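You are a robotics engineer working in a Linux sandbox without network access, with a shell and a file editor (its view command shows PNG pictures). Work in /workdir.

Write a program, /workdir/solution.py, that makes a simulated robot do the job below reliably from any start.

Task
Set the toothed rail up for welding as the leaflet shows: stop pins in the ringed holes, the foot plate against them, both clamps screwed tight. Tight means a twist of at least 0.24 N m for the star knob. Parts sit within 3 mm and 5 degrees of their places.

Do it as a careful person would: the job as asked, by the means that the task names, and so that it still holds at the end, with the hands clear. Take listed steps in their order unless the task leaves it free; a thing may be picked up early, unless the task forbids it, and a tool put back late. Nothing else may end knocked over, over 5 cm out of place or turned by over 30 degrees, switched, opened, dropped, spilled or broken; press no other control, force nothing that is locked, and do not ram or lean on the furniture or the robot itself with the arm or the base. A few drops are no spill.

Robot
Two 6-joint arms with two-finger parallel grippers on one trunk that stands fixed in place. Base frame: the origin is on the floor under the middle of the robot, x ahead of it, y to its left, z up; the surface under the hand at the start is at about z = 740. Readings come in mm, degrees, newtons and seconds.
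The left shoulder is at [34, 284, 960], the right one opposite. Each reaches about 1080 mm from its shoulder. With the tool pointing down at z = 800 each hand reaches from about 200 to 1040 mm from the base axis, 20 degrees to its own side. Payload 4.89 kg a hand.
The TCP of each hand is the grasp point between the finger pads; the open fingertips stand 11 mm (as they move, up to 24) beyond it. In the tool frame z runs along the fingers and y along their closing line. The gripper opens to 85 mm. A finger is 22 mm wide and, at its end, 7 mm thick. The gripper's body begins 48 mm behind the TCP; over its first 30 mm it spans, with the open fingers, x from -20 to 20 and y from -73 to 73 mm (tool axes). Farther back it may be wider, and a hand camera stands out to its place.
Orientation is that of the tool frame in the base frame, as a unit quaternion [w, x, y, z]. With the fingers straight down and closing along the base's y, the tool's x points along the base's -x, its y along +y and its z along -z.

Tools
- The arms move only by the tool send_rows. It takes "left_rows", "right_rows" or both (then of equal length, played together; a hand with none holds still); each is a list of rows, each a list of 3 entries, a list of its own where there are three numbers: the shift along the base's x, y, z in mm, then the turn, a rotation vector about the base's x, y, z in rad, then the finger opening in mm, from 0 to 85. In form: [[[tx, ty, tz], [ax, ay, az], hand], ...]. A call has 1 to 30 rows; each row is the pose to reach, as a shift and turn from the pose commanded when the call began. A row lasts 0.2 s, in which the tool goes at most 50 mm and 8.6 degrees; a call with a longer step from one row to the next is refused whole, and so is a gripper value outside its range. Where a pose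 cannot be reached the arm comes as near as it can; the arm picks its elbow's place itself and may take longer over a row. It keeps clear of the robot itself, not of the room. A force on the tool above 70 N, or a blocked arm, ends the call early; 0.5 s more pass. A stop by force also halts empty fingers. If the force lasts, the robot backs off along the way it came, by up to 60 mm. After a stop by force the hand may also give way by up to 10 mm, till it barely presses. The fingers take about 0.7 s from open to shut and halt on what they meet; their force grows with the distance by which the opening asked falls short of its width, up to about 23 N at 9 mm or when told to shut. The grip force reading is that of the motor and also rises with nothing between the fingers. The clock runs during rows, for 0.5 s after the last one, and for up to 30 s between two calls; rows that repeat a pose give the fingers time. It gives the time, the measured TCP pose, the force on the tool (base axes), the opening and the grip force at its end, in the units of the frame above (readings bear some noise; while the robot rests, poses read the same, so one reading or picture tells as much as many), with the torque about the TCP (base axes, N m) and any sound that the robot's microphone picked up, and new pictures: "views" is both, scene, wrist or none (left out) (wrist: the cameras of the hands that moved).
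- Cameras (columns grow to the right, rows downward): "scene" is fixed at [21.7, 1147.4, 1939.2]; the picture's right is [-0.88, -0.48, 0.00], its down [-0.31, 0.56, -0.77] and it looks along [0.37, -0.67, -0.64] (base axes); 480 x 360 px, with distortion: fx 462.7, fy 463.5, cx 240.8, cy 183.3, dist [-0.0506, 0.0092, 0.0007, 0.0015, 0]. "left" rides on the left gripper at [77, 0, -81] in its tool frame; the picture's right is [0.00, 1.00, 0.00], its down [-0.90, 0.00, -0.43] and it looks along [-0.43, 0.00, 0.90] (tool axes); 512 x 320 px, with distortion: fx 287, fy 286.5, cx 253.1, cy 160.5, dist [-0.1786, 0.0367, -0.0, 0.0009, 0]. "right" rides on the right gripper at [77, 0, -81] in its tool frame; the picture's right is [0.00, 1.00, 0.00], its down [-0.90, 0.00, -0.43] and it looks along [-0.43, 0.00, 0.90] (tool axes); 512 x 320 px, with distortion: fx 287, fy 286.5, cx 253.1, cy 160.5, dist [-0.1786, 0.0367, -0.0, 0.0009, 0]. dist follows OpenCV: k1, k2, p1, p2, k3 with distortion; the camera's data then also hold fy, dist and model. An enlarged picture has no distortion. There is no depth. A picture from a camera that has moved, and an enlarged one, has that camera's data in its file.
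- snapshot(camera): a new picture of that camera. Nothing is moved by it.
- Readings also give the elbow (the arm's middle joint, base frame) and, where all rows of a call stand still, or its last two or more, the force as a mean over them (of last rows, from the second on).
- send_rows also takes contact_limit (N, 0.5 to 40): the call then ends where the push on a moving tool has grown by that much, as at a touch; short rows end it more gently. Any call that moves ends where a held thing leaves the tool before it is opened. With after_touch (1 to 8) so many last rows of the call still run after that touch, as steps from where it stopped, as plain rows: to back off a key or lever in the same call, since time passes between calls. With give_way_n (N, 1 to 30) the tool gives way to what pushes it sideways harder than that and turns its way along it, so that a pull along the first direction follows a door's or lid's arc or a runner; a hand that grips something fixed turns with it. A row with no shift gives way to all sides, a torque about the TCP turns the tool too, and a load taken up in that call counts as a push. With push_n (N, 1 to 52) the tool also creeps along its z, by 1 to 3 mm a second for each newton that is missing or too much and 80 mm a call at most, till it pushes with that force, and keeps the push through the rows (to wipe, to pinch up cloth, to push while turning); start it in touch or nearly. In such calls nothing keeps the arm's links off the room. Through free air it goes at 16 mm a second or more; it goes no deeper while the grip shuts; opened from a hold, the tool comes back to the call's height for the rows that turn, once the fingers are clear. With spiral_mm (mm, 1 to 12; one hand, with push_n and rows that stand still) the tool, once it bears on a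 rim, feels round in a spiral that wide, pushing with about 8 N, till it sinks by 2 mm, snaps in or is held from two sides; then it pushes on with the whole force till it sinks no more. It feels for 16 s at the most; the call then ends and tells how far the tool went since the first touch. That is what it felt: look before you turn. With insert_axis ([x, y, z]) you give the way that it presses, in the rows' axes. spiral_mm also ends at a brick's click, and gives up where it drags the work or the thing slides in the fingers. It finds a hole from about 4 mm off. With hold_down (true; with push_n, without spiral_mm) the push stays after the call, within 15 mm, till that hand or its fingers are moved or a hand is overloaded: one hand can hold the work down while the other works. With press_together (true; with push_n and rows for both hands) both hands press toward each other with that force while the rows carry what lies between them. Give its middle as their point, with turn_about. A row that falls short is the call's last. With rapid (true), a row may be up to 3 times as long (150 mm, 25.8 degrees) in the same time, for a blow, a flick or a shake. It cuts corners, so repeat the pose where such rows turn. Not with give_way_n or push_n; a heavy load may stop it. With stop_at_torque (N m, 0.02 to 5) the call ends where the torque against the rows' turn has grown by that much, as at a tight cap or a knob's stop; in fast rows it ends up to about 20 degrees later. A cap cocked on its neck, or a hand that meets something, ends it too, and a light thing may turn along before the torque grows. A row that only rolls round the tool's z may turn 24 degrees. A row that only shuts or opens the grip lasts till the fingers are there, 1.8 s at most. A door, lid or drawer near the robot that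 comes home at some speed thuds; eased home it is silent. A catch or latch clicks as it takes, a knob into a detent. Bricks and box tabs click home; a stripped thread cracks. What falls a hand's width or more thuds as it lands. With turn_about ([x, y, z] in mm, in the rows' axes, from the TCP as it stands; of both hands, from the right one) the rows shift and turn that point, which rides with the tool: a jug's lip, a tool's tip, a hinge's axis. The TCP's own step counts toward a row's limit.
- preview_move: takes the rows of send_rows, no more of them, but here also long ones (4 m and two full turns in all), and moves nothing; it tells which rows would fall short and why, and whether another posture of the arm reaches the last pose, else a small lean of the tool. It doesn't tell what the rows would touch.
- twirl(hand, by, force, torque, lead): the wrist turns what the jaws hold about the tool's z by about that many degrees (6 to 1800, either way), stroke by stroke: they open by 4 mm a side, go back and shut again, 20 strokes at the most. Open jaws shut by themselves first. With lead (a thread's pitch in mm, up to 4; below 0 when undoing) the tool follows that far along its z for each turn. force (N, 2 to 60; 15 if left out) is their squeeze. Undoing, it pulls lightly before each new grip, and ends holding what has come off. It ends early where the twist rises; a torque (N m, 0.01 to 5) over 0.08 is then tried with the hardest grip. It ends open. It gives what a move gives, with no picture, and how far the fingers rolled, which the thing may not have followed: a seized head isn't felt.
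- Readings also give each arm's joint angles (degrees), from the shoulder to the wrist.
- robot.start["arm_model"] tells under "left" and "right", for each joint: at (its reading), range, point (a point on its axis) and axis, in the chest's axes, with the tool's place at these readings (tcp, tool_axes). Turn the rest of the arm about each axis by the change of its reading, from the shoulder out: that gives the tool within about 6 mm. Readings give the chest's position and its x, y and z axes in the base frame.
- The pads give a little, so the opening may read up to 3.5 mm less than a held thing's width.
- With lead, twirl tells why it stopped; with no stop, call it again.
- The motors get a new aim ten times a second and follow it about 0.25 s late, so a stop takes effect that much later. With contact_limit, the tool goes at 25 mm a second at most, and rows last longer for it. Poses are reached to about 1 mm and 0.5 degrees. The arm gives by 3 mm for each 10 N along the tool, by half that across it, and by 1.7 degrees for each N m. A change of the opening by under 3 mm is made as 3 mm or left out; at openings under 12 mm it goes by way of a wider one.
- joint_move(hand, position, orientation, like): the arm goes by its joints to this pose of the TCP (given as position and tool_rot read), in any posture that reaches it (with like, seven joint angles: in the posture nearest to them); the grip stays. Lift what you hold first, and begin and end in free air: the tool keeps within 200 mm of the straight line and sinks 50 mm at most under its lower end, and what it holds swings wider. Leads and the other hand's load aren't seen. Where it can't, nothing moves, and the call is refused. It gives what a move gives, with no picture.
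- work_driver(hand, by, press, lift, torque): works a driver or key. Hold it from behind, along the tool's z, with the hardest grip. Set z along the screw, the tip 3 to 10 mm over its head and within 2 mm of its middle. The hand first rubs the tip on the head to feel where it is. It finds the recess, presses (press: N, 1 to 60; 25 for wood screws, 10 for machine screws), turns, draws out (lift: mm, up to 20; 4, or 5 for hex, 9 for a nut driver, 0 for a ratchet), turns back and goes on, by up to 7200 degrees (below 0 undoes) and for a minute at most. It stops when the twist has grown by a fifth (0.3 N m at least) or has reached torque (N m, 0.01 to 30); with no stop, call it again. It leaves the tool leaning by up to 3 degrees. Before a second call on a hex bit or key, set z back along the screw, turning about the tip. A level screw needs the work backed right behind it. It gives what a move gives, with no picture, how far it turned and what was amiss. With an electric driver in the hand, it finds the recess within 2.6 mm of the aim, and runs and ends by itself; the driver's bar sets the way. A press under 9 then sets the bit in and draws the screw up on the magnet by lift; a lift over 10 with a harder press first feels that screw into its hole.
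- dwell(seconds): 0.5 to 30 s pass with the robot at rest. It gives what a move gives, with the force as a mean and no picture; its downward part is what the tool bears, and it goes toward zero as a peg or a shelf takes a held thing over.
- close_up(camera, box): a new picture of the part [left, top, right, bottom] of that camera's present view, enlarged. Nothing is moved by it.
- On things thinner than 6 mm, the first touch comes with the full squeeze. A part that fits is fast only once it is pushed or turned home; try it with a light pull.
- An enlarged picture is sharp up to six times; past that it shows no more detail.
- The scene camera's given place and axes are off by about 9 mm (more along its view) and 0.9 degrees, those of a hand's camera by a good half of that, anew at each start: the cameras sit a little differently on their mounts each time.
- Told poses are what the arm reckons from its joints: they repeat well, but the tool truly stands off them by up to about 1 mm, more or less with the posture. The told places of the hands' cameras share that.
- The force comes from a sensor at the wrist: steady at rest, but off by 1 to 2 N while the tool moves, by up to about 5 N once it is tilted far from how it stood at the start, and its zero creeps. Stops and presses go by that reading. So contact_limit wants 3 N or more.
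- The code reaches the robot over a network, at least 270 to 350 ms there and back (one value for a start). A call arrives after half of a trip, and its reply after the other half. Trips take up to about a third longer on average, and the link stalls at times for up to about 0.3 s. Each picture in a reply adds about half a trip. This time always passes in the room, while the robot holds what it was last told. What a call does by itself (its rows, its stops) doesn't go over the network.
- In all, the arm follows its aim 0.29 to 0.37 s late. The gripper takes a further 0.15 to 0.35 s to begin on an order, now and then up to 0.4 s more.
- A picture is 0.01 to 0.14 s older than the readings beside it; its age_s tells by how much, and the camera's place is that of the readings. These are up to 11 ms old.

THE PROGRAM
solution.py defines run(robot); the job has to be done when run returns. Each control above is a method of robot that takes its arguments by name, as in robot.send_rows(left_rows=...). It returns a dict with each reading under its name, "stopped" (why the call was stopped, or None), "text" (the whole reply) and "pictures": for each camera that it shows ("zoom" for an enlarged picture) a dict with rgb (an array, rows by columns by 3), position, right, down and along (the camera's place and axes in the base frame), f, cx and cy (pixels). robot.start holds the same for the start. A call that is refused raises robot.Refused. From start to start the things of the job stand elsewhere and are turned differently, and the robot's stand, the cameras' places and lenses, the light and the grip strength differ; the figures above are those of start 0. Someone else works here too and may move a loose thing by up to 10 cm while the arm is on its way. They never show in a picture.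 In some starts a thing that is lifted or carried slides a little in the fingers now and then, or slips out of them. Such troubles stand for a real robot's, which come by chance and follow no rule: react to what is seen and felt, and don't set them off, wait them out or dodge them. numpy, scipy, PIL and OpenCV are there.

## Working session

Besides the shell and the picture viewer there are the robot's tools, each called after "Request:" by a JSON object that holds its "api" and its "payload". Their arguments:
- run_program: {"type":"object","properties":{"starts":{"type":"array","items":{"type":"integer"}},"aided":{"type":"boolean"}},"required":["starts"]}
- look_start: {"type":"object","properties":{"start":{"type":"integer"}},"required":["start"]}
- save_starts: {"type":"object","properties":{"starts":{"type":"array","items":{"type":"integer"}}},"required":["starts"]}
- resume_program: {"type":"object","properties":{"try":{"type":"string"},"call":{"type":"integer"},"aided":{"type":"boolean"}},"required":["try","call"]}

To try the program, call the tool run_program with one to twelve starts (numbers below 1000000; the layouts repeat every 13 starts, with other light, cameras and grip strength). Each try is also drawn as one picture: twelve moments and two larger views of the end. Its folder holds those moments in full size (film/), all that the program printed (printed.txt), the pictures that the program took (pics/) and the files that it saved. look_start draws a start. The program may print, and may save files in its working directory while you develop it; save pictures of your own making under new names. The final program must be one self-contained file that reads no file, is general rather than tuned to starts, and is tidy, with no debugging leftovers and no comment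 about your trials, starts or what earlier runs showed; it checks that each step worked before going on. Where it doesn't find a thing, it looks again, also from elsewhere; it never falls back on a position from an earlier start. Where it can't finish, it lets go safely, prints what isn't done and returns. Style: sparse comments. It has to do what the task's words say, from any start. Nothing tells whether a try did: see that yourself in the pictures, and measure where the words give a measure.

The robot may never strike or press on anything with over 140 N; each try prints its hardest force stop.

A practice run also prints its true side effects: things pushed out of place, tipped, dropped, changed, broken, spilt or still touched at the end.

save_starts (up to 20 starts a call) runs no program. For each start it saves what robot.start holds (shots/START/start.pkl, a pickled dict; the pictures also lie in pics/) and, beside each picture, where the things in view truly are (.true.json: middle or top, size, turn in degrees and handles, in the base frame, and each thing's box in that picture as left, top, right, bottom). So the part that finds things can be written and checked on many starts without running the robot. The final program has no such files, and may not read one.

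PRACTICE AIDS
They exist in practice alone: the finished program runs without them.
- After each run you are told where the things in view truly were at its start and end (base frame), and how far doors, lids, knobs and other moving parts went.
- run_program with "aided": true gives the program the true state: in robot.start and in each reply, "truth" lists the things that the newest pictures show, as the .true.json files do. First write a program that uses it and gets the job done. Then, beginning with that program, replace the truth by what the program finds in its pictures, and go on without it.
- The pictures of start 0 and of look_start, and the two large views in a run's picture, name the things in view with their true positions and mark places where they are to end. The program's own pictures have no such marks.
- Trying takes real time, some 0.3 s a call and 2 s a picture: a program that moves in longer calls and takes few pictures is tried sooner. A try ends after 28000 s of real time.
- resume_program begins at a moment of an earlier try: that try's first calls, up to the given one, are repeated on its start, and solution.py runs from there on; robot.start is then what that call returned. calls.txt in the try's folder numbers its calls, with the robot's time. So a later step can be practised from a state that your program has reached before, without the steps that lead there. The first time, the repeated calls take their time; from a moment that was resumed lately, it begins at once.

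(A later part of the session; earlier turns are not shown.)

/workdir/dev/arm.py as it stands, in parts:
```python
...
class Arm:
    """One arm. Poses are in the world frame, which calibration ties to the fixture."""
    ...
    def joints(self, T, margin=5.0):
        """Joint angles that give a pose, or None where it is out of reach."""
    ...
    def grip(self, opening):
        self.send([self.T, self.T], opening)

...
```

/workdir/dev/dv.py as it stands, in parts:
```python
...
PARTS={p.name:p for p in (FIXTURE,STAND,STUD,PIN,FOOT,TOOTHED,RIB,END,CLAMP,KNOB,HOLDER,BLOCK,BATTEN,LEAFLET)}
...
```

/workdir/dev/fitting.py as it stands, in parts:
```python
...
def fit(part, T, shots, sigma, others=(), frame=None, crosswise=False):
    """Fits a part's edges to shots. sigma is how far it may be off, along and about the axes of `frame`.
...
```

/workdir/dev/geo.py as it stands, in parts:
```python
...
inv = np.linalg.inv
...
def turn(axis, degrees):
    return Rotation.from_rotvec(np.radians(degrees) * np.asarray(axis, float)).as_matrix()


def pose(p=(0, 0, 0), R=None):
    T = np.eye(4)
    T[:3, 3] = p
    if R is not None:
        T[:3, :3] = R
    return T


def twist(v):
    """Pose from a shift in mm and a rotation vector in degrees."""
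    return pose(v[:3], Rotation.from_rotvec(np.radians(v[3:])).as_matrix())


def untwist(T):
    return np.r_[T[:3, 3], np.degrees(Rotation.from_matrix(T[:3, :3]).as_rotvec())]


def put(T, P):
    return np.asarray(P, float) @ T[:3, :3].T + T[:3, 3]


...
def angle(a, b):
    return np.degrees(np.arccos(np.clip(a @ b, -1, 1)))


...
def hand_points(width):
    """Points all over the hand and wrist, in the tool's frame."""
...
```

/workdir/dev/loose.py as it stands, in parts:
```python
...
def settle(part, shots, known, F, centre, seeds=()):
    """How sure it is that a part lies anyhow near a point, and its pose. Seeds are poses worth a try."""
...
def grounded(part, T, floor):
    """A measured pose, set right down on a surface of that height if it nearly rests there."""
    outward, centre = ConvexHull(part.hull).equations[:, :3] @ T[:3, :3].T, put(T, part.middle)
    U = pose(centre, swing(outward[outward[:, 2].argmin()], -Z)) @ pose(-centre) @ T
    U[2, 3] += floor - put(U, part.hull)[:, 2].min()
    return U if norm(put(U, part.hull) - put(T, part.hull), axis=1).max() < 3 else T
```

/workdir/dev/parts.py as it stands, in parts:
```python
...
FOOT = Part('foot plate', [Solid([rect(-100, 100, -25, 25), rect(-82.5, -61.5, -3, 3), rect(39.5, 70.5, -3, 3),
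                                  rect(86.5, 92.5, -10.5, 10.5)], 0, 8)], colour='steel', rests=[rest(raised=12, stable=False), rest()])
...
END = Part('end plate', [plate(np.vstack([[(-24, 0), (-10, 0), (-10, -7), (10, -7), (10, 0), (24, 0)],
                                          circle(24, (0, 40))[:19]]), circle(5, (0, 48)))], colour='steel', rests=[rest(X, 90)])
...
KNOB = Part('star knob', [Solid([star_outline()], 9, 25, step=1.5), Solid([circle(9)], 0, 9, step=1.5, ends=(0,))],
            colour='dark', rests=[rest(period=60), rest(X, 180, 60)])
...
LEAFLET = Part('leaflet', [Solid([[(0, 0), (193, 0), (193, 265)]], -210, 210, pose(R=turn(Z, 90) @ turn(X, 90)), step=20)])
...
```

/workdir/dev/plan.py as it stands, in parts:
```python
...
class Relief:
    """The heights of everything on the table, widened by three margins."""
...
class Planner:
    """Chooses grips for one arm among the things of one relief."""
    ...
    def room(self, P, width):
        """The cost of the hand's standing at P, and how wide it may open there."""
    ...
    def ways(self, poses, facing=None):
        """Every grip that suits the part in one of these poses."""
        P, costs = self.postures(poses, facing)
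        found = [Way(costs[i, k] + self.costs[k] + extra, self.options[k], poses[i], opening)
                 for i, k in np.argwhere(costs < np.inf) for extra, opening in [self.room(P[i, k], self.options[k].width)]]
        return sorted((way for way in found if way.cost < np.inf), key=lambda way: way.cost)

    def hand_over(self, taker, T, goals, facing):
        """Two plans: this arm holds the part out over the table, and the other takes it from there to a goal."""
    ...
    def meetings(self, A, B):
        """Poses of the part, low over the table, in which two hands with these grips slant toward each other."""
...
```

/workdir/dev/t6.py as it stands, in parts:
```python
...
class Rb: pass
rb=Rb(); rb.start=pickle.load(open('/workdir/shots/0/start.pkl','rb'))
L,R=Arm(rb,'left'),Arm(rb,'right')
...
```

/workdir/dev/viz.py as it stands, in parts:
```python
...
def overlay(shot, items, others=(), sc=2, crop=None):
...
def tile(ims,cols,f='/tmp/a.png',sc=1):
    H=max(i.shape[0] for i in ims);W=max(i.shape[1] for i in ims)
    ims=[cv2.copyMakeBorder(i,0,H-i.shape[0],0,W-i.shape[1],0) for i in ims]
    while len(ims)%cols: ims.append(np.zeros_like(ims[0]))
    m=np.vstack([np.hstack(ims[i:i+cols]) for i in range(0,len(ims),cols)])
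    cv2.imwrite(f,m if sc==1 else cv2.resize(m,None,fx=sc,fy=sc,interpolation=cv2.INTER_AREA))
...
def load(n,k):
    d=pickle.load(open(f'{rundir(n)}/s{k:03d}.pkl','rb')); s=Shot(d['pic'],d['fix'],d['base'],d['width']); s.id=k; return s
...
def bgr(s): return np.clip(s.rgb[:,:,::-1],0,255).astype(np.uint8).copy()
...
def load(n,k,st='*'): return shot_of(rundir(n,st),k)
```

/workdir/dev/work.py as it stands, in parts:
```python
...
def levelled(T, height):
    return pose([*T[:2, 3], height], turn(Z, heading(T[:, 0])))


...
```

```bash
cd /workdir/runs; head -20 019_start54/printed.txt | cut -c1-220; echo; grep -v "^shot\|^send" 019_start56/trace.txt | grep -A22 -m1 "^DROP\|  LOST" | cut -c1-200; echo;  grep -v "^shot" 019_start55/trace.txt | grep -A60 -m1 "^stroke" | cut -c1-200
```

```text
DROP toothed plate
  LOST it slipped out of the fingers [688.  71. 869.] from [741. 377. 776.] 65
toothed plate: it slipped out of the fingers; trying again.
  search toothed plate [688.  71. 869.] [68, 69, 70, 71] [[682.0, 40.0, 808.0], [695.0, 120.0, 814.0], [492.0, 69.0, 810.0]]
  found 0.73 [701.3 144.3 807.2] tilt 12
DROP end plate
  LOST it slipped out of the fingers [682. -56. 896.] from [686. 287. 782.] 88
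end plate: it slipped out of the fingers; trying again.
  search end plate [682. -56. 896.] [91, 92, 93, 94] [[682.0, -56.0, 813.0], [734.0, -43.0, 786.0], [885.0, -171.0, 838.0], [571.0, -267.0, 758.0]]
  found 0.89 [738.2 -40.7 783.5] tilt 94
end plate: there is no way to take it as it lies; trying again.
  search end plate [738. -41. 784.] [101, 102, 103, 104] [[889.0, -173.0, 830.0], [536.0, -39.0, 834.0], [735.0, -42.0, 786.0]]
  found 0.24 [ 894.6 -173.5  842.8] tilt 32
  found 0.03 [538.5 -81.5 830.9] tilt 67
  found 0.93 [738.2 -40.8 783.9] tilt 94
end plate: there is no way to take it as it lies; trying again.
  search end plate [738. -41. 784.] [119, 120, 121, 122] [[890.0, -174.0, 831.0], [536.0, -40.0, 834.0], [735.0, -42.0, 786.0]]
  found 0.02 [536.  -77.2 839.5] tilt 108
  found 0.94 [738.1 -40.6 783.8] tilt 94
end plate: there is no way to take it as it lies; trying again.

  LOST it slipped out of the fingers [ 581. -157.  894.] from [569. 154. 782.] 74
checked foot plate [-1.09  0.49  1.61  2.46  0.25  0.03] q 0.55 [75, 76]
gap [-0.08  0.65  0.58] [-13.09 -12.61   1.61   2.46   0.25   0.03]
GAP
checked toothed plate [ 0.01 -0.03  0.99 -0.27  0.15  0.05] q 0.54 [77, 78]
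take toothed plate off [-0.26 -0.24  0.   -0.    0.   -0.17] q 0.68 79
pushed [-0.38  0.25 -8.31] [-5.6 -4.4 -0.1]
checked foot plate [-1.45  0.88  1.76  2.73  0.16  0.17] q 0.55 [81, 82]
gap [-0.41  0.4   0.11] [-13.45 -12.22   1.76   2.73   0.16   0.17]
  search end plate [ 581. -157.  894.] [83, 84, 85, 86] [[582.0, -156.0, 813.0], [467.0, -18.0, 750.0], [605.0, -278.0, 750.0]]
settled end plate [ 579.29 -154.35  786.05    3.15   -3.96   -0.25] 0.20 0.22 [0.16 0.15 0.13 0.12 0.12 0.12 0.17 0.17 0.18 0.16 0.16 0.16 0.19] [83, 84, 85, 86]
settled end plate [ 472.39  -36.67  742.5    10.   -124.42 -124.63] 0.75 0.52 [0.74 0.74 0.73 0.52 0.49 0.49 0.49 0.48 0.75 0.49 0.49 0.75] [83, 84, 85, 86]
settled end plate [ 472.62  -36.64  741.9     7.94 -123.69 -124.44] 0.70 0.43 [0.7  0.7  0.69 0.62 0.42 0.42 0.4  0.41 0.69 0.4  0.4  0.69 0.71] [87, 88, 89, 90]
  found 0.70 [469.3  -8.3 742.5] tilt 90
checked foot plate [-1.38  0.47  1.66  2.84  0.1   0.22] q 0.55 [91, 92]
gap [-0.34  0.87  0.48] [-13.38 -12.63   1.66   2.84   0.1    0.22]
GAP
checked toothed plate [-0.26  0.46  0.9  -0.3   0.13  0.18] q 0.54 [93, 94]
take toothed plate off [-0.46 -0.14  0.   -0.   -0.   -0.09] q 0.68 95
pushed [ 0.03 -0.09 -8.03] [-4.9 -4.3  0.2]
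checked foot plate [-1.54  0.6   1.69  2.9   0.19  0.33] q 0.55 [97, 98]
gap [-0.47  0.85  0.27] [-13.54 -12.5    1.69   2.9    0.19   0.33]
  search end plate [469.  -8. 743.] [99, 100, 101, 102] [[466.0, -9.0, 750.0], [354.0, 168.0, 746.0], [375.0, 0.0, 858.0]]

stroke 10 8.2
send left 17 {} [-93.93 422.54 160.49] F [0.5, -1.1, -0.2] [0.17, 0.07, -0.02] w 85.3  {}
send right 12 {} [  66.83  249.14 -175.29] F [-0.9, -0.1, 0.6] [0.02, -0.17, 0.03] w 85.3  {}
send right 6 {} [-109.77   -4.71  -20.62] F [1.0, 0.5, 0.3] [-0.04, 0.14, -0.01] w 85.3  {}
examined star knob [ 495.63 -205.87  739.89    0.03   -0.07   10.23] [1.52 0.62 0.81 0.18] [167, 168]
plan star knob True right 0.4 [  0.     0.    33.42   0.   180.     0.  ] 35 (47, 47)
send right 5 {} [ 58.55  -0.36 -55.8 ] F [-0.4, 0.5, 0.7] [-0.07, -0.07, 0.04] w 47.3  {}
take star knob off [ 0.25  0.17  0.01  0.   -0.    0.01] q 0.54 169
send right 3 {'contact_limit': 5} [  0.28   0.14 -14.97] F [-0.1, 0.2, 0.9] [-0.02, -0.03, 0.04] w 47.3  {}
send right 6 {'contact_limit': 5} [  0.   0. -20.] F [-0.1, 0.1, 0.6] [0.0, -0.02, 0.05] w 47.3  {}
send right 2 {} [0. 0. 0.] F [-0.2, 0.3, 0.7] [-0.04, -0.05, 0.05] w 34.8  {}
send right 6 {} [ 0.  0. 30.] F [-0.4, 0.5, -0.3] [-0.05, -0.07, 0.01] w 34.8  {}
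unsure star knob 0.12 0.54 [-2.55  0.    3.11 -0.   -2.96 -0.  ] 171
in hand star knob [-2.55  0.    3.11 -0.   -2.96 -0.  ] [0.41 0.33 0.25 0.12] 34.8 171
send right 1 {} [ 0.    0.   15.46] F [-0.7, 0.1, -0.3] [0.0, -0.11, 0.03] w 34.8  {}
send right 10 {} [ 89.62 225.38  44.28] F [-0.6, 0.2, 0.3] [-0.02, -0.12, 0.05] w 34.8  {}
send right 3 {'contact_limit': 8} [  0.    0.  -11.7] F [-0.6, 0.4, 0.4] [-0.04, -0.11, 0.04] w 34.8  {}
in hand star knob [-0.    0.04 -0.   -0.01  0.02  0.03] [0.28 0.2  0.12 0.6 ] 34.8 172
send right 1 {'contact_limit': 8} [ 0.01  0.02 -4.99] F [-0.2, 0.4, 0.3] [-0.05, -0.05, 0.05] w 34.8  {}
send right 4 {'contact_limit': 4} [ 0.  0. -7.] F [-0.9, 0.6, 0.4] [-0.07, -0.14, 0.05] w 34.8  {}
in hand star knob [-0.    0.06 -0.   -0.    0.02  0.01] [0.24 0.16 0.09 0.52] 34.8 173
seat star knob 0 [ 0.05 -0.38 -2.05 -0.01 -0.3   0.08]
send right 1 {} [ 0.  0. -1.] F [-0.6, 0.4, 2.4] [-0.05, -0.09, 0.04] w 34.8  {}
send right 8 {} [0. 0. 0.] F [-0.2, 0.5, 3.7] [-0.1, -0.11, 0.04] w 34.8  {}
send right 2 {} [0. 0. 0.] F [-0.7, 0.4, 0.3] [-0.05, -0.12, 0.03] w 46.8  {}
send right 6 {} [ 0.  0. 40.] F [-0.7, 0.7, -0.5] [-0.1, -0.11, 0.03] w 46.8  {'heard': 'thud, thud'}
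send right 13 {} [ -11.58 -157.49   21.15] F [-0.1, 0.9, 0.0] [-0.12, -0.02, 0.04] w 84.8  {}
send right 10 {} [-0.03 15.87  0.02] F [-0.8, -0.2, 0.4] [0.04, -0.12, 0.03] w 84.8  {}
checked clamp [-0.99 -0.19  0.62 -0.19  0.59  0.06] q 0.73 [174, 175]
stroke 10 19.2
send right 11 {} [ -24.42 -282.63  -14.81] F [-0.8, 0.6, 0.2] [-0.08, -0.11, 0.06] w 84.8  {}
send right 6 {} [-110.65    0.88  -20.56] F [1.0, 0.3, 0.2] [-0.02, 0.11, 0.01] w 84.8  {}
examined star knob [ 497.22 -404.04  739.51    0.01   -0.02    9.36] [1.52 0.63 0.83 0.21] [176, 177]
plan star knob True right 1.4 [  0.     0.    33.42   0.   180.     0.  ] 35 (47, 47)
send right 5 {} [ 58.43  -0.15 -56.17] F [-0.5, 0.5, 0.4] [-0.07, -0.09, 0.03] w 46.8  {}
take star knob off [-0.01  0.05  0.    0.   -0.   -0.06] q 0.56 178
send right 3 {'contact_limit': 5} [  0.02   0.07 -14.98] F [-0.5, 0.3, 0.7] [-0.04, -0.09, 0.03] w 46.8  {}
send right 6 {'contact_limit': 5} [  0.   0. -20.] F [-0.5, 0.9, 1.0] [-0.11, -0.09, 0.05] w 46.8  {}
send right 2 {} [0. 0. 0.] F [-0.3, 0.5, 0.7] [-0.07, -0.05, 0.04] w 34.8  {}
send right 6 {} [ 0.  0. 30.] F [-0.6, 0.4, -0.6] [-0.04, -0.09, 0.03] w 34.8  {}
in hand star knob [-0.15  0.04 -0.    0.02 -0.07  0.  ] [0.46 0.4  0.28 0.49] 34.8 180
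send right 1 {} [ 0.    0.   12.88] F [-0.6, 0.5, -0.5] [-0.07, -0.1, 0.03] w 34.8  {}
send right 12 {} [ 89.95 273.95  65.84] F [-0.5, 0.1, -0.1] [-0.01, -0.1, 0.02] w 34.8  {}
send right 7 {'contact_limit': 8} [  0.    -0.   -32.95] F [-0.6, 0.6, 0.6] [-0.08, -0.1, 0.04] w 34.8  {}
unsure star knob 0.40 0.39 [-0.1   0.   -0.04 -0.    0.01  0.  ] 181
in hand star knob [-0.12 -0.03 -0.    0.01 -0.02 -0.  ] [0.35 0.28 0.21 0.4 ] 34.8 181
send right 2 {'contact_limit': 8} [-0.14  0.04 -5.  ] F [-0.7, 0.3, 0.3] [-0.03, -0.12, 0.03] w 34.8  {}
send right 4 {'contact_limit': 4} [ 0.  0. -7.] F [-0.2, 0.5, 1.1] [0.01, -0.06, 0.05] w 34.8 stopped in row 4 (right hand): the force on the tool changed by as much as was asked; the commanded pose n
in hand star knob [ 0.26 -0.04  0.    0.01 -0.01 -0.03] [0.36 0.27 0.21 0.4 ] 34.8 182
seat star knob 0 [ 0.11  0.15 -0.52  0.28  0.01 -0.15]
send right 1 {} [ 0.  0. -1.] F [-0.6, -0.1, 3.5] [0.02, -0.02, 0.04] w 34.8  {}
send right 8 {} [0. 0. 0.] F [-1.3, -0.2, 3.4] [0.09, -0.25, 0.08] w 34.8  {}
send right 2 {} [0. 0. 0.] F [-0.5, 0.2, 0.7] [-0.02, -0.08, 0.04] w 46.8  {}
send right 6 {} [ 0.  0. 40.] F [-0.4, 0.4, -0.2] [-0.05, -0.07, 0.03] w 46.8  {}
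send right 14 {} [-106.98 -319.95  182.58] F [-0.5, 0.3, -0.4] [-0.04, -0.09, 0.03] w 46.8  {}
```

```bash
cd /workdir/dev; cat > t13.py <<'E'
from dv import *
from plan import *
from arm import Arm
class R: pass
r=R(); r.start=pickle.load(open('/workdir/shots/0/start.pkl','rb'))
L,Rr=Arm(r,'left'),Arm(r,'right')
d=pickle.load(open('/workdir/runs/019_start53/s087.pkl','rb'))
things=[(PARTS[k[0]],k[1]) for k in d['things']]
print([(p.name,put(T,p.middle).round()) for p,T in things])
F=things[0][1]; foot=[T for p,T in things if p is FOOT][0]
from loose import *
shots=[load(19,k,53) for k in range(81,87)]
sc,T=settle(END,shots[2:],things,F,np.array([610.3,-110,779.]))
T=grounded(END,T,F[2,3])
print(sc,untwist(T))
goals=[foot@pose((89.5,0,8),turn(Z,a)) for a in (90,-90)]
rel=Relief(things,F[2,3]-36.6)
a,b=Planner(Rr,END,rel),Planner(L,END,rel)
print([(round(w.cost,1),untwist(w.grip.G).round(),w.grip.width) for w in a.ways([T])])
print([(round(w.cost,1),untwist(w.grip.G).round(),w.grip.width) for w in b.ways(goals)][:8])
print(a.hand_over(b,T,goals,None))
E
python3 t13.py
```

```text
[('fixture', array([592.,  20., 771.])), ('stud', array([537., 119., 792.])), ('stud', array([537., -31., 792.])), ('leaflet', array([911.,  17., 872.])), ('plate holder', array([650., 336., 751.])), ('pin block', array([ 686., -271.,  751.])), ('batten', array([ 631., -221.,  744.])), ('stop pin', array([568., 145., 781.])), ('stop pin', array([617.,  -5., 781.])), ('stop pin', array([617.,  94., 781.])), ('clamp', array([ 506., -192.,  750.])), ('clamp', array([ 614., -187.,  747.])), ('foot plate', array([581.,  33., 781.])), ('star knob', array([ 599., -346.,  752.])), ('star knob', array([ 415., -231.,  752.])), ('plate rest', array([482., 369., 745.])), ('toothed plate', array([581.,  39.,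 808.])), ('rib', array([621., 324., 767.])), ('rib', array([590., 400., 767.]))]
0.9972089653549272 [ 621.02 -136.88  779.06   22.14 -115.4  -115.4 ]
[(np.float64(2.9), array([  0.,  20.,  28.,  69., -69.,  69.]), 48), (np.float64(3.0), array([  0.,  20.,  28.,  69.,  69., -69.]), 48), (np.float64(3.9), array([  0.,  20.,  14.,  69., -69.,  69.]), 48), (np.float64(4.0), array([  0.,  20.,  14.,  69.,  69., -69.]), 48)]
[(np.float64(0.1), array([   0.,    0.,   42.,  127., -127.,    0.]), 48), (np.float64(0.1), array([  0.,   0.,  42., 127., 127.,   0.]), 48), (np.float64(0.2), array([   0.,    0.,   42.,  127., -127.,    0.]), 48), (np.float64(0.2), array([  0.,   0.,  42., 127., 127.,   0.]), 48), (np.float64(0.7), array([   0.,    0.,   48.,  127., -127.,    0.]), 48), (np.float64(0.7), array([  0.,   0.,  48., 127., 127.,   0.]), 48), (np.float64(0.8), array([   0.,    0.,   48.,  127., -127.,    0.]), 48), (np.float64(0.8), array([  0.,   0.,  48., 127., 127.,   0.]), 48)]
None
```

View /workdir/runs/019_start55/film.png

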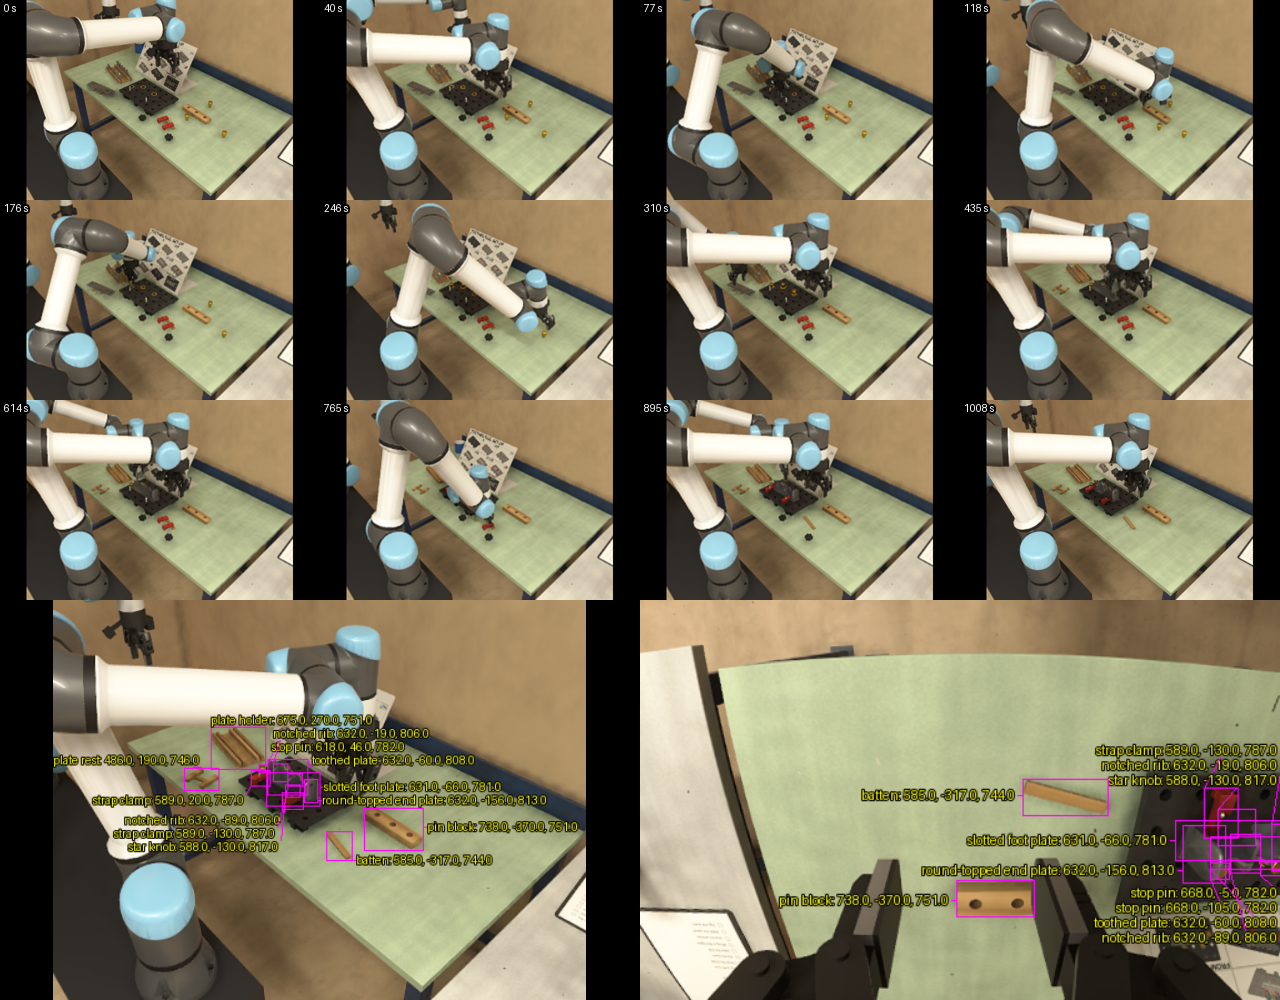

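```bash
cd /workdir/dev; cat > t14.py <<'E'
from dv import *
from plan import *
G=twist(np.array([0,0,33.42,0,180,0.]))
ims=[]
for k in (170,171,172,173,180,181):
    s=load(19,k,55); 
    ims.append(cv2.resize(overlay(s,[(KNOB,s.tool@inv(G))],sc=1) if k in (171,180) else np.clip(255*(bgr(s)/255)**0.6,0,255).astype(np.uint8),(512,320)))
tile(ims,3)
E
python3 t14.py; cat >> t13.py <<'E'
print([(round(w.cost,1),untwist(w.grip.G).round().tolist(),w.grip.width) for w in b.ways(goals) if w.grip.width==5][:18])
for wa in a.ways([T])[::2]:
  for wb in [w for w in b.ways(goals[:1]) if w.grip.width==5]:
    giving = cKDTree(put(wa.grip.G, hand_points(wa.grip.width + 8)))
    print(untwist(wa.grip.G)[:3].round(),untwist(wb.grip.G).round(),[giving.query(put(wb.grip.G @ pose(-back * Z), hand_points(wb.grip.width + 12)))[0].min().round(1) for back in (0,12,24,40)])
E
python3 t13.py | tail -n +6
```

```text
[(np.float64(4.4), [-16.0, 0.0, 57.0, 0.0, 180.0, 0.0], 5), (np.float64(4.4), [16.0, 0.0, 57.0, 180.0, -0.0, 0.0], 5), (np.float64(4.7), [-16.0, 0.0, 57.0, 180.0, -0.0, 0.0], 5), (np.float64(4.7), [16.0, 0.0, 57.0, 0.0, 180.0, 0.0], 5)]
[ 0. 20. 28.] [-16.   0.  57.   0. 180.   0.] [np.float64(1.3), np.float64(5.2), np.float64(17.1), np.float64(29.7)]
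[ 0. 20. 28.] [-16.   0.  57. 180.  -0.   0.] [np.float64(1.3), np.float64(5.2), np.float64(17.1), np.float64(29.7)]
[ 0. 20. 14.] [-16.   0.  57.   0. 180.   0.] [np.float64(7.1), np.float64(19.0), np.float64(29.1), np.float64(36.9)]
[ 0. 20. 14.] [-16.   0.  57. 180.  -0.   0.] [np.float64(7.1), np.float64(19.0), np.float64(29.1), np.float64(36.9)]
```

View /tmp/a.png

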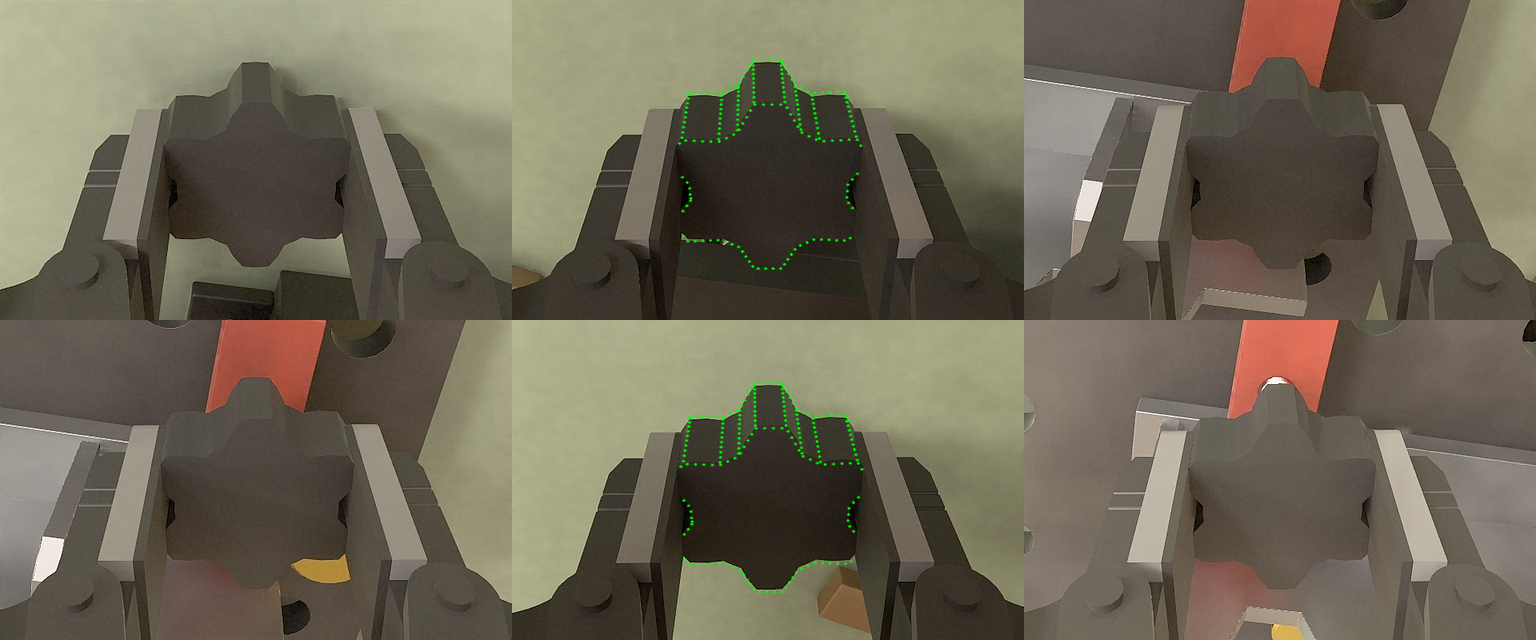

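```bash
cd /workdir/dev; cat >> t13.py <<'E'
print('---')
wa=a.ways([T])[2]; wb=[w for w in b.ways(goals[:1]) if w.grip.width==5][0]
print(angle(wa.grip.G[:3,2],wb.grip.G[:3,2]), len(b.ways(goals)))
for H in a.meetings(wa.grip.G,wb.grip.G):
    print((H@wa.grip.G)[:3,3],(H@wa.grip.G)[:3,2],(H@wb.grip.G)[:3,2],a.room(H@wa.grip.G,48),b.room(H@wb.grip.G,5),Rr.joints(H@wa.grip.G,-50),L.joints(H@wb.grip.G,-50))
print(L.range)
E
python3 t13.py | sed -n '/---/,$p'; grep -h "^seat star knob" ../runs/01[679]*/trace.txt | awk '{print $4, $0}' | cut -c1-80 | head -40
```

```text
---
90.00000000000001 50
[ 760.   -514.33  815.66] [ 0.    0.71 -0.71] [ 0.   -0.71 -0.71] (np.float64(0.0), 60) (inf, 0) [-31.11  48.22  74.25  95.17  52.73  49.55] None
[ 770.28 -512.05  815.66] [-0.3   0.64 -0.71] [ 0.3  -0.64 -0.71] (np.float64(0.0), 60) (inf, 0) [-26.96  58.51  51.37  71.68  64.15  28.99] None
[ 749.72 -512.05  815.66] [ 0.3   0.64 -0.71] [-0.3  -0.64 -0.71] (np.float64(0.0), 60) (inf, 0) [-33.48  40.86  94.73 127.24  45.62  78.14] None
[ 778.64 -505.64  815.66] [-0.54  0.45 -0.71] [ 0.54 -0.45 -0.71] (np.float64(0.0), 60) (inf, 0) [-21.84  70.25  26.77  53.5   77.25  13.08] None
[ 741.36 -505.64  815.66] [ 0.54  0.45 -0.71] [-0.54 -0.45 -0.71] (np.float64(0.0), 60) (inf, 0) [-32.85  38.67 109.51 164.64  47.5  113.61] None
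[ 760.   -514.33  855.66] [ 0.    0.71 -0.71] [ 0.   -0.71 -0.71] (np.float64(0.0), 60) (inf, 0) [-31.11  45.37  72.92  91.    52.73  49.55] None
[ 770.28 -512.05  855.66] [-0.3   0.64 -0.71] [ 0.3  -0.64 -0.71] (np.float64(0.0), 60) (inf, 0) [-26.96  56.36  49.43  67.6   64.15  28.99] None
[ 749.72 -512.05  855.66] [ 0.3   0.64 -0.71] [-0.3  -0.64 -0.71] (np.float64(0.0), 60) (inf, 0) [-33.48  37.15  93.88 122.68  45.62  78.14] None
[ 778.64 -505.64  855.66] [-0.54  0.45 -0.71] [ 0.54 -0.45 -0.71] (np.float64(0.0), 60) (inf, 0) [-21.84  69.22  22.99  48.69  77.25  13.09] None
[ 741.36 -505.64  855.66] [ 0.54  0.45 -0.71] [-0.54 -0.45 -0.71] (np.float64(0.0), 60) (inf, 0) [-32.87  33.97 109.22 159.63  47.49 113.59] None
[[-170.  170.]
 [ -95.  112.]
 [   2.  164.]
 [ -66.  273.]
 [-170.  170.]
 [-175.  175.]]
0 seat star knob 0 [-0.14  0.04 -0.11 -0.07 -0.05 -0.03]
0 seat star knob 0 [-0.5   0.07 -0.39 -0.02 -0.06  0.11]
0 seat star knob 0 [-0.26  0.59 -0.01  0.23  0.04  0.15]
0 seat star knob 0 [-0.21  0.36 -0.43  0.13  0.    0.34]
0 seat star knob 0 [-0.39 -0.16  0.05 -0.04 -0.1  -0.07]
0 seat star knob 0 [-0.11  0.21 -0.3  -0.03 -0.03  0.14]
0 seat star knob 0 [-0.16  0.08 -0.29 -0.17  0.15 -0.17]
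0 seat star knob 0 [-0.25  0.   -0.45 -0.02 -0.24  0.14]
0 seat star knob 0 [ 0.08  0.03 -0.24 -0.   -0.08  0.02]
0 seat star knob 0 [-0.18  0.85 -0.04 -0.03  0.04 -0.03]
0 seat star knob 0 [ 0.26  0.03 -0.54 -0.08 -0.02  0.01]
0 seat star knob 0 [-0.48  0.31 -0.4   0.11 -0.08 -0.05]
0 seat star knob 0 [-0.07 -0.29 -0.4  -0.03 -0.17 -0.04]
0 seat star knob 0 [ 0.33 -0.42 -0.5  -0.02 -0.13  0.09]
0 seat star knob 0 [-0.12  0.03 -0.3   0.05 -0.24 -0.1 ]
0 seat star knob 0 [-0.29 -0.31 -0.19 -0.15  0.05  0.04]
0 seat star knob 0 [-0.21 -0.19 -0.3  -0.09 -0.07 -0.08]
0 seat star knob 0 [ 0.35 -0.11 -0.62  0.1  -0.18 -0.22]
0 seat star knob 0 [ 0.31 -0.1  -0.17 -0.03  0.03  0.23]
0 seat star knob 0 [-0.11  0.14 -0.44  0.04 -0.    0.23]
0 seat star knob 0 [ 0.31  0.27 -0.17  0.23  0.03  0.08]
0 seat star knob 0 [-0.24  0.66 -0.45  0.   -0.15  0.17]
0 seat star knob 0 [ 0.05 -0.38 -2.05 -0.01 -0.3   0.08]
0 seat star knob 0 [ 0.11  0.15 -0.52  0.28  0.01 -0.15]
```

```bash
cd /workdir/dev; grep "checked\|^gap" ../runs/019_start56/trace.txt | head -12; cat > t15.py <<'E'
from dv import *
from plan import *
from work import levelled
ims=[]
for ks in ((75,76),(91,92)):
    d=pickle.load(open('/workdir/runs/019_start56/s%03d.pkl'%ks[0],'rb'))
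    things=[(PARTS[k[0]],k[1]) for k in d['things']]; F=things[0][1]
    T0=[T for p,T in things if p is FOOT][0]; others=[(p,T) for p,T in things if p not in (FOOT,LEAFLET)]
    shots=[load(19,k,56) for k in ks]
    T,q=fit(FOOT,T0,shots,[2,2,1,1,1,1.5],others,T0); print(untwist(inv(F)@T),q)
    U,q=fit(FOOT,levelled(T,F[2,3]),shots,[1.5,1.5,.05,.05,.05,1],others); print(untwist(inv(F)@U),q)
    ims+=[overlay(s,[(FOOT,U)],others,sc=1.5) for s in shots]
tile(ims,2)
E
python3 t15.py
```

```text
checked stop pin [ 0.38  0.02  0.6  -0.18 -0.31  0.06] q 0.78 [29, 30]
checked stop pin [-0.07 -0.03  0.59  0.2  -0.08 -0.09] q 0.76 [38, 39]
checked stop pin [ 0.2  -0.18 -0.    0.08 -0.25  0.09] q 0.74 [47, 48]
checked foot plate [-1.21  0.7   1.3   1.6   0.01  0.12] q 0.59 [58, 59]
checked foot plate [-1.35  0.79  1.4   2.14 -0.06  0.1 ] q 0.60 [60, 61]
gap [-0.32  0.42  0.25] [-13.35 -12.31   1.4    2.14  -0.06   0.1 ]
checked toothed plate [ 0.19 -0.18  0.92 -0.25  0.05  0.03] q 0.55 [67, 68]
checked foot plate [-0.94  0.58  1.38  2.24  0.16 -0.01] q 0.54 [69, 70]
gap [0.06 0.51 0.52] [-12.94 -12.52   1.38   2.24   0.16  -0.01]
checked foot plate [-1.09  0.49  1.61  2.46  0.25  0.03] q 0.55 [75, 76]
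gap [-0.08  0.65  0.58] [-13.09 -12.61   1.61   2.46   0.25   0.03]
checked toothed plate [ 0.01 -0.03  0.99 -0.27  0.15  0.05] q 0.54 [77, 78]
[-13.09 -12.61   1.61   2.46   0.25   0.03] 0.5461128146972768
[-12.8  -12.76   0.     0.    -0.    -0.04] 0.4622366746560057
[-13.38 -12.63   1.66   2.84   0.1    0.22] 0.5494685063470749
[-13.05 -12.62   0.     0.    -0.     0.38] 0.4627291155360618
```

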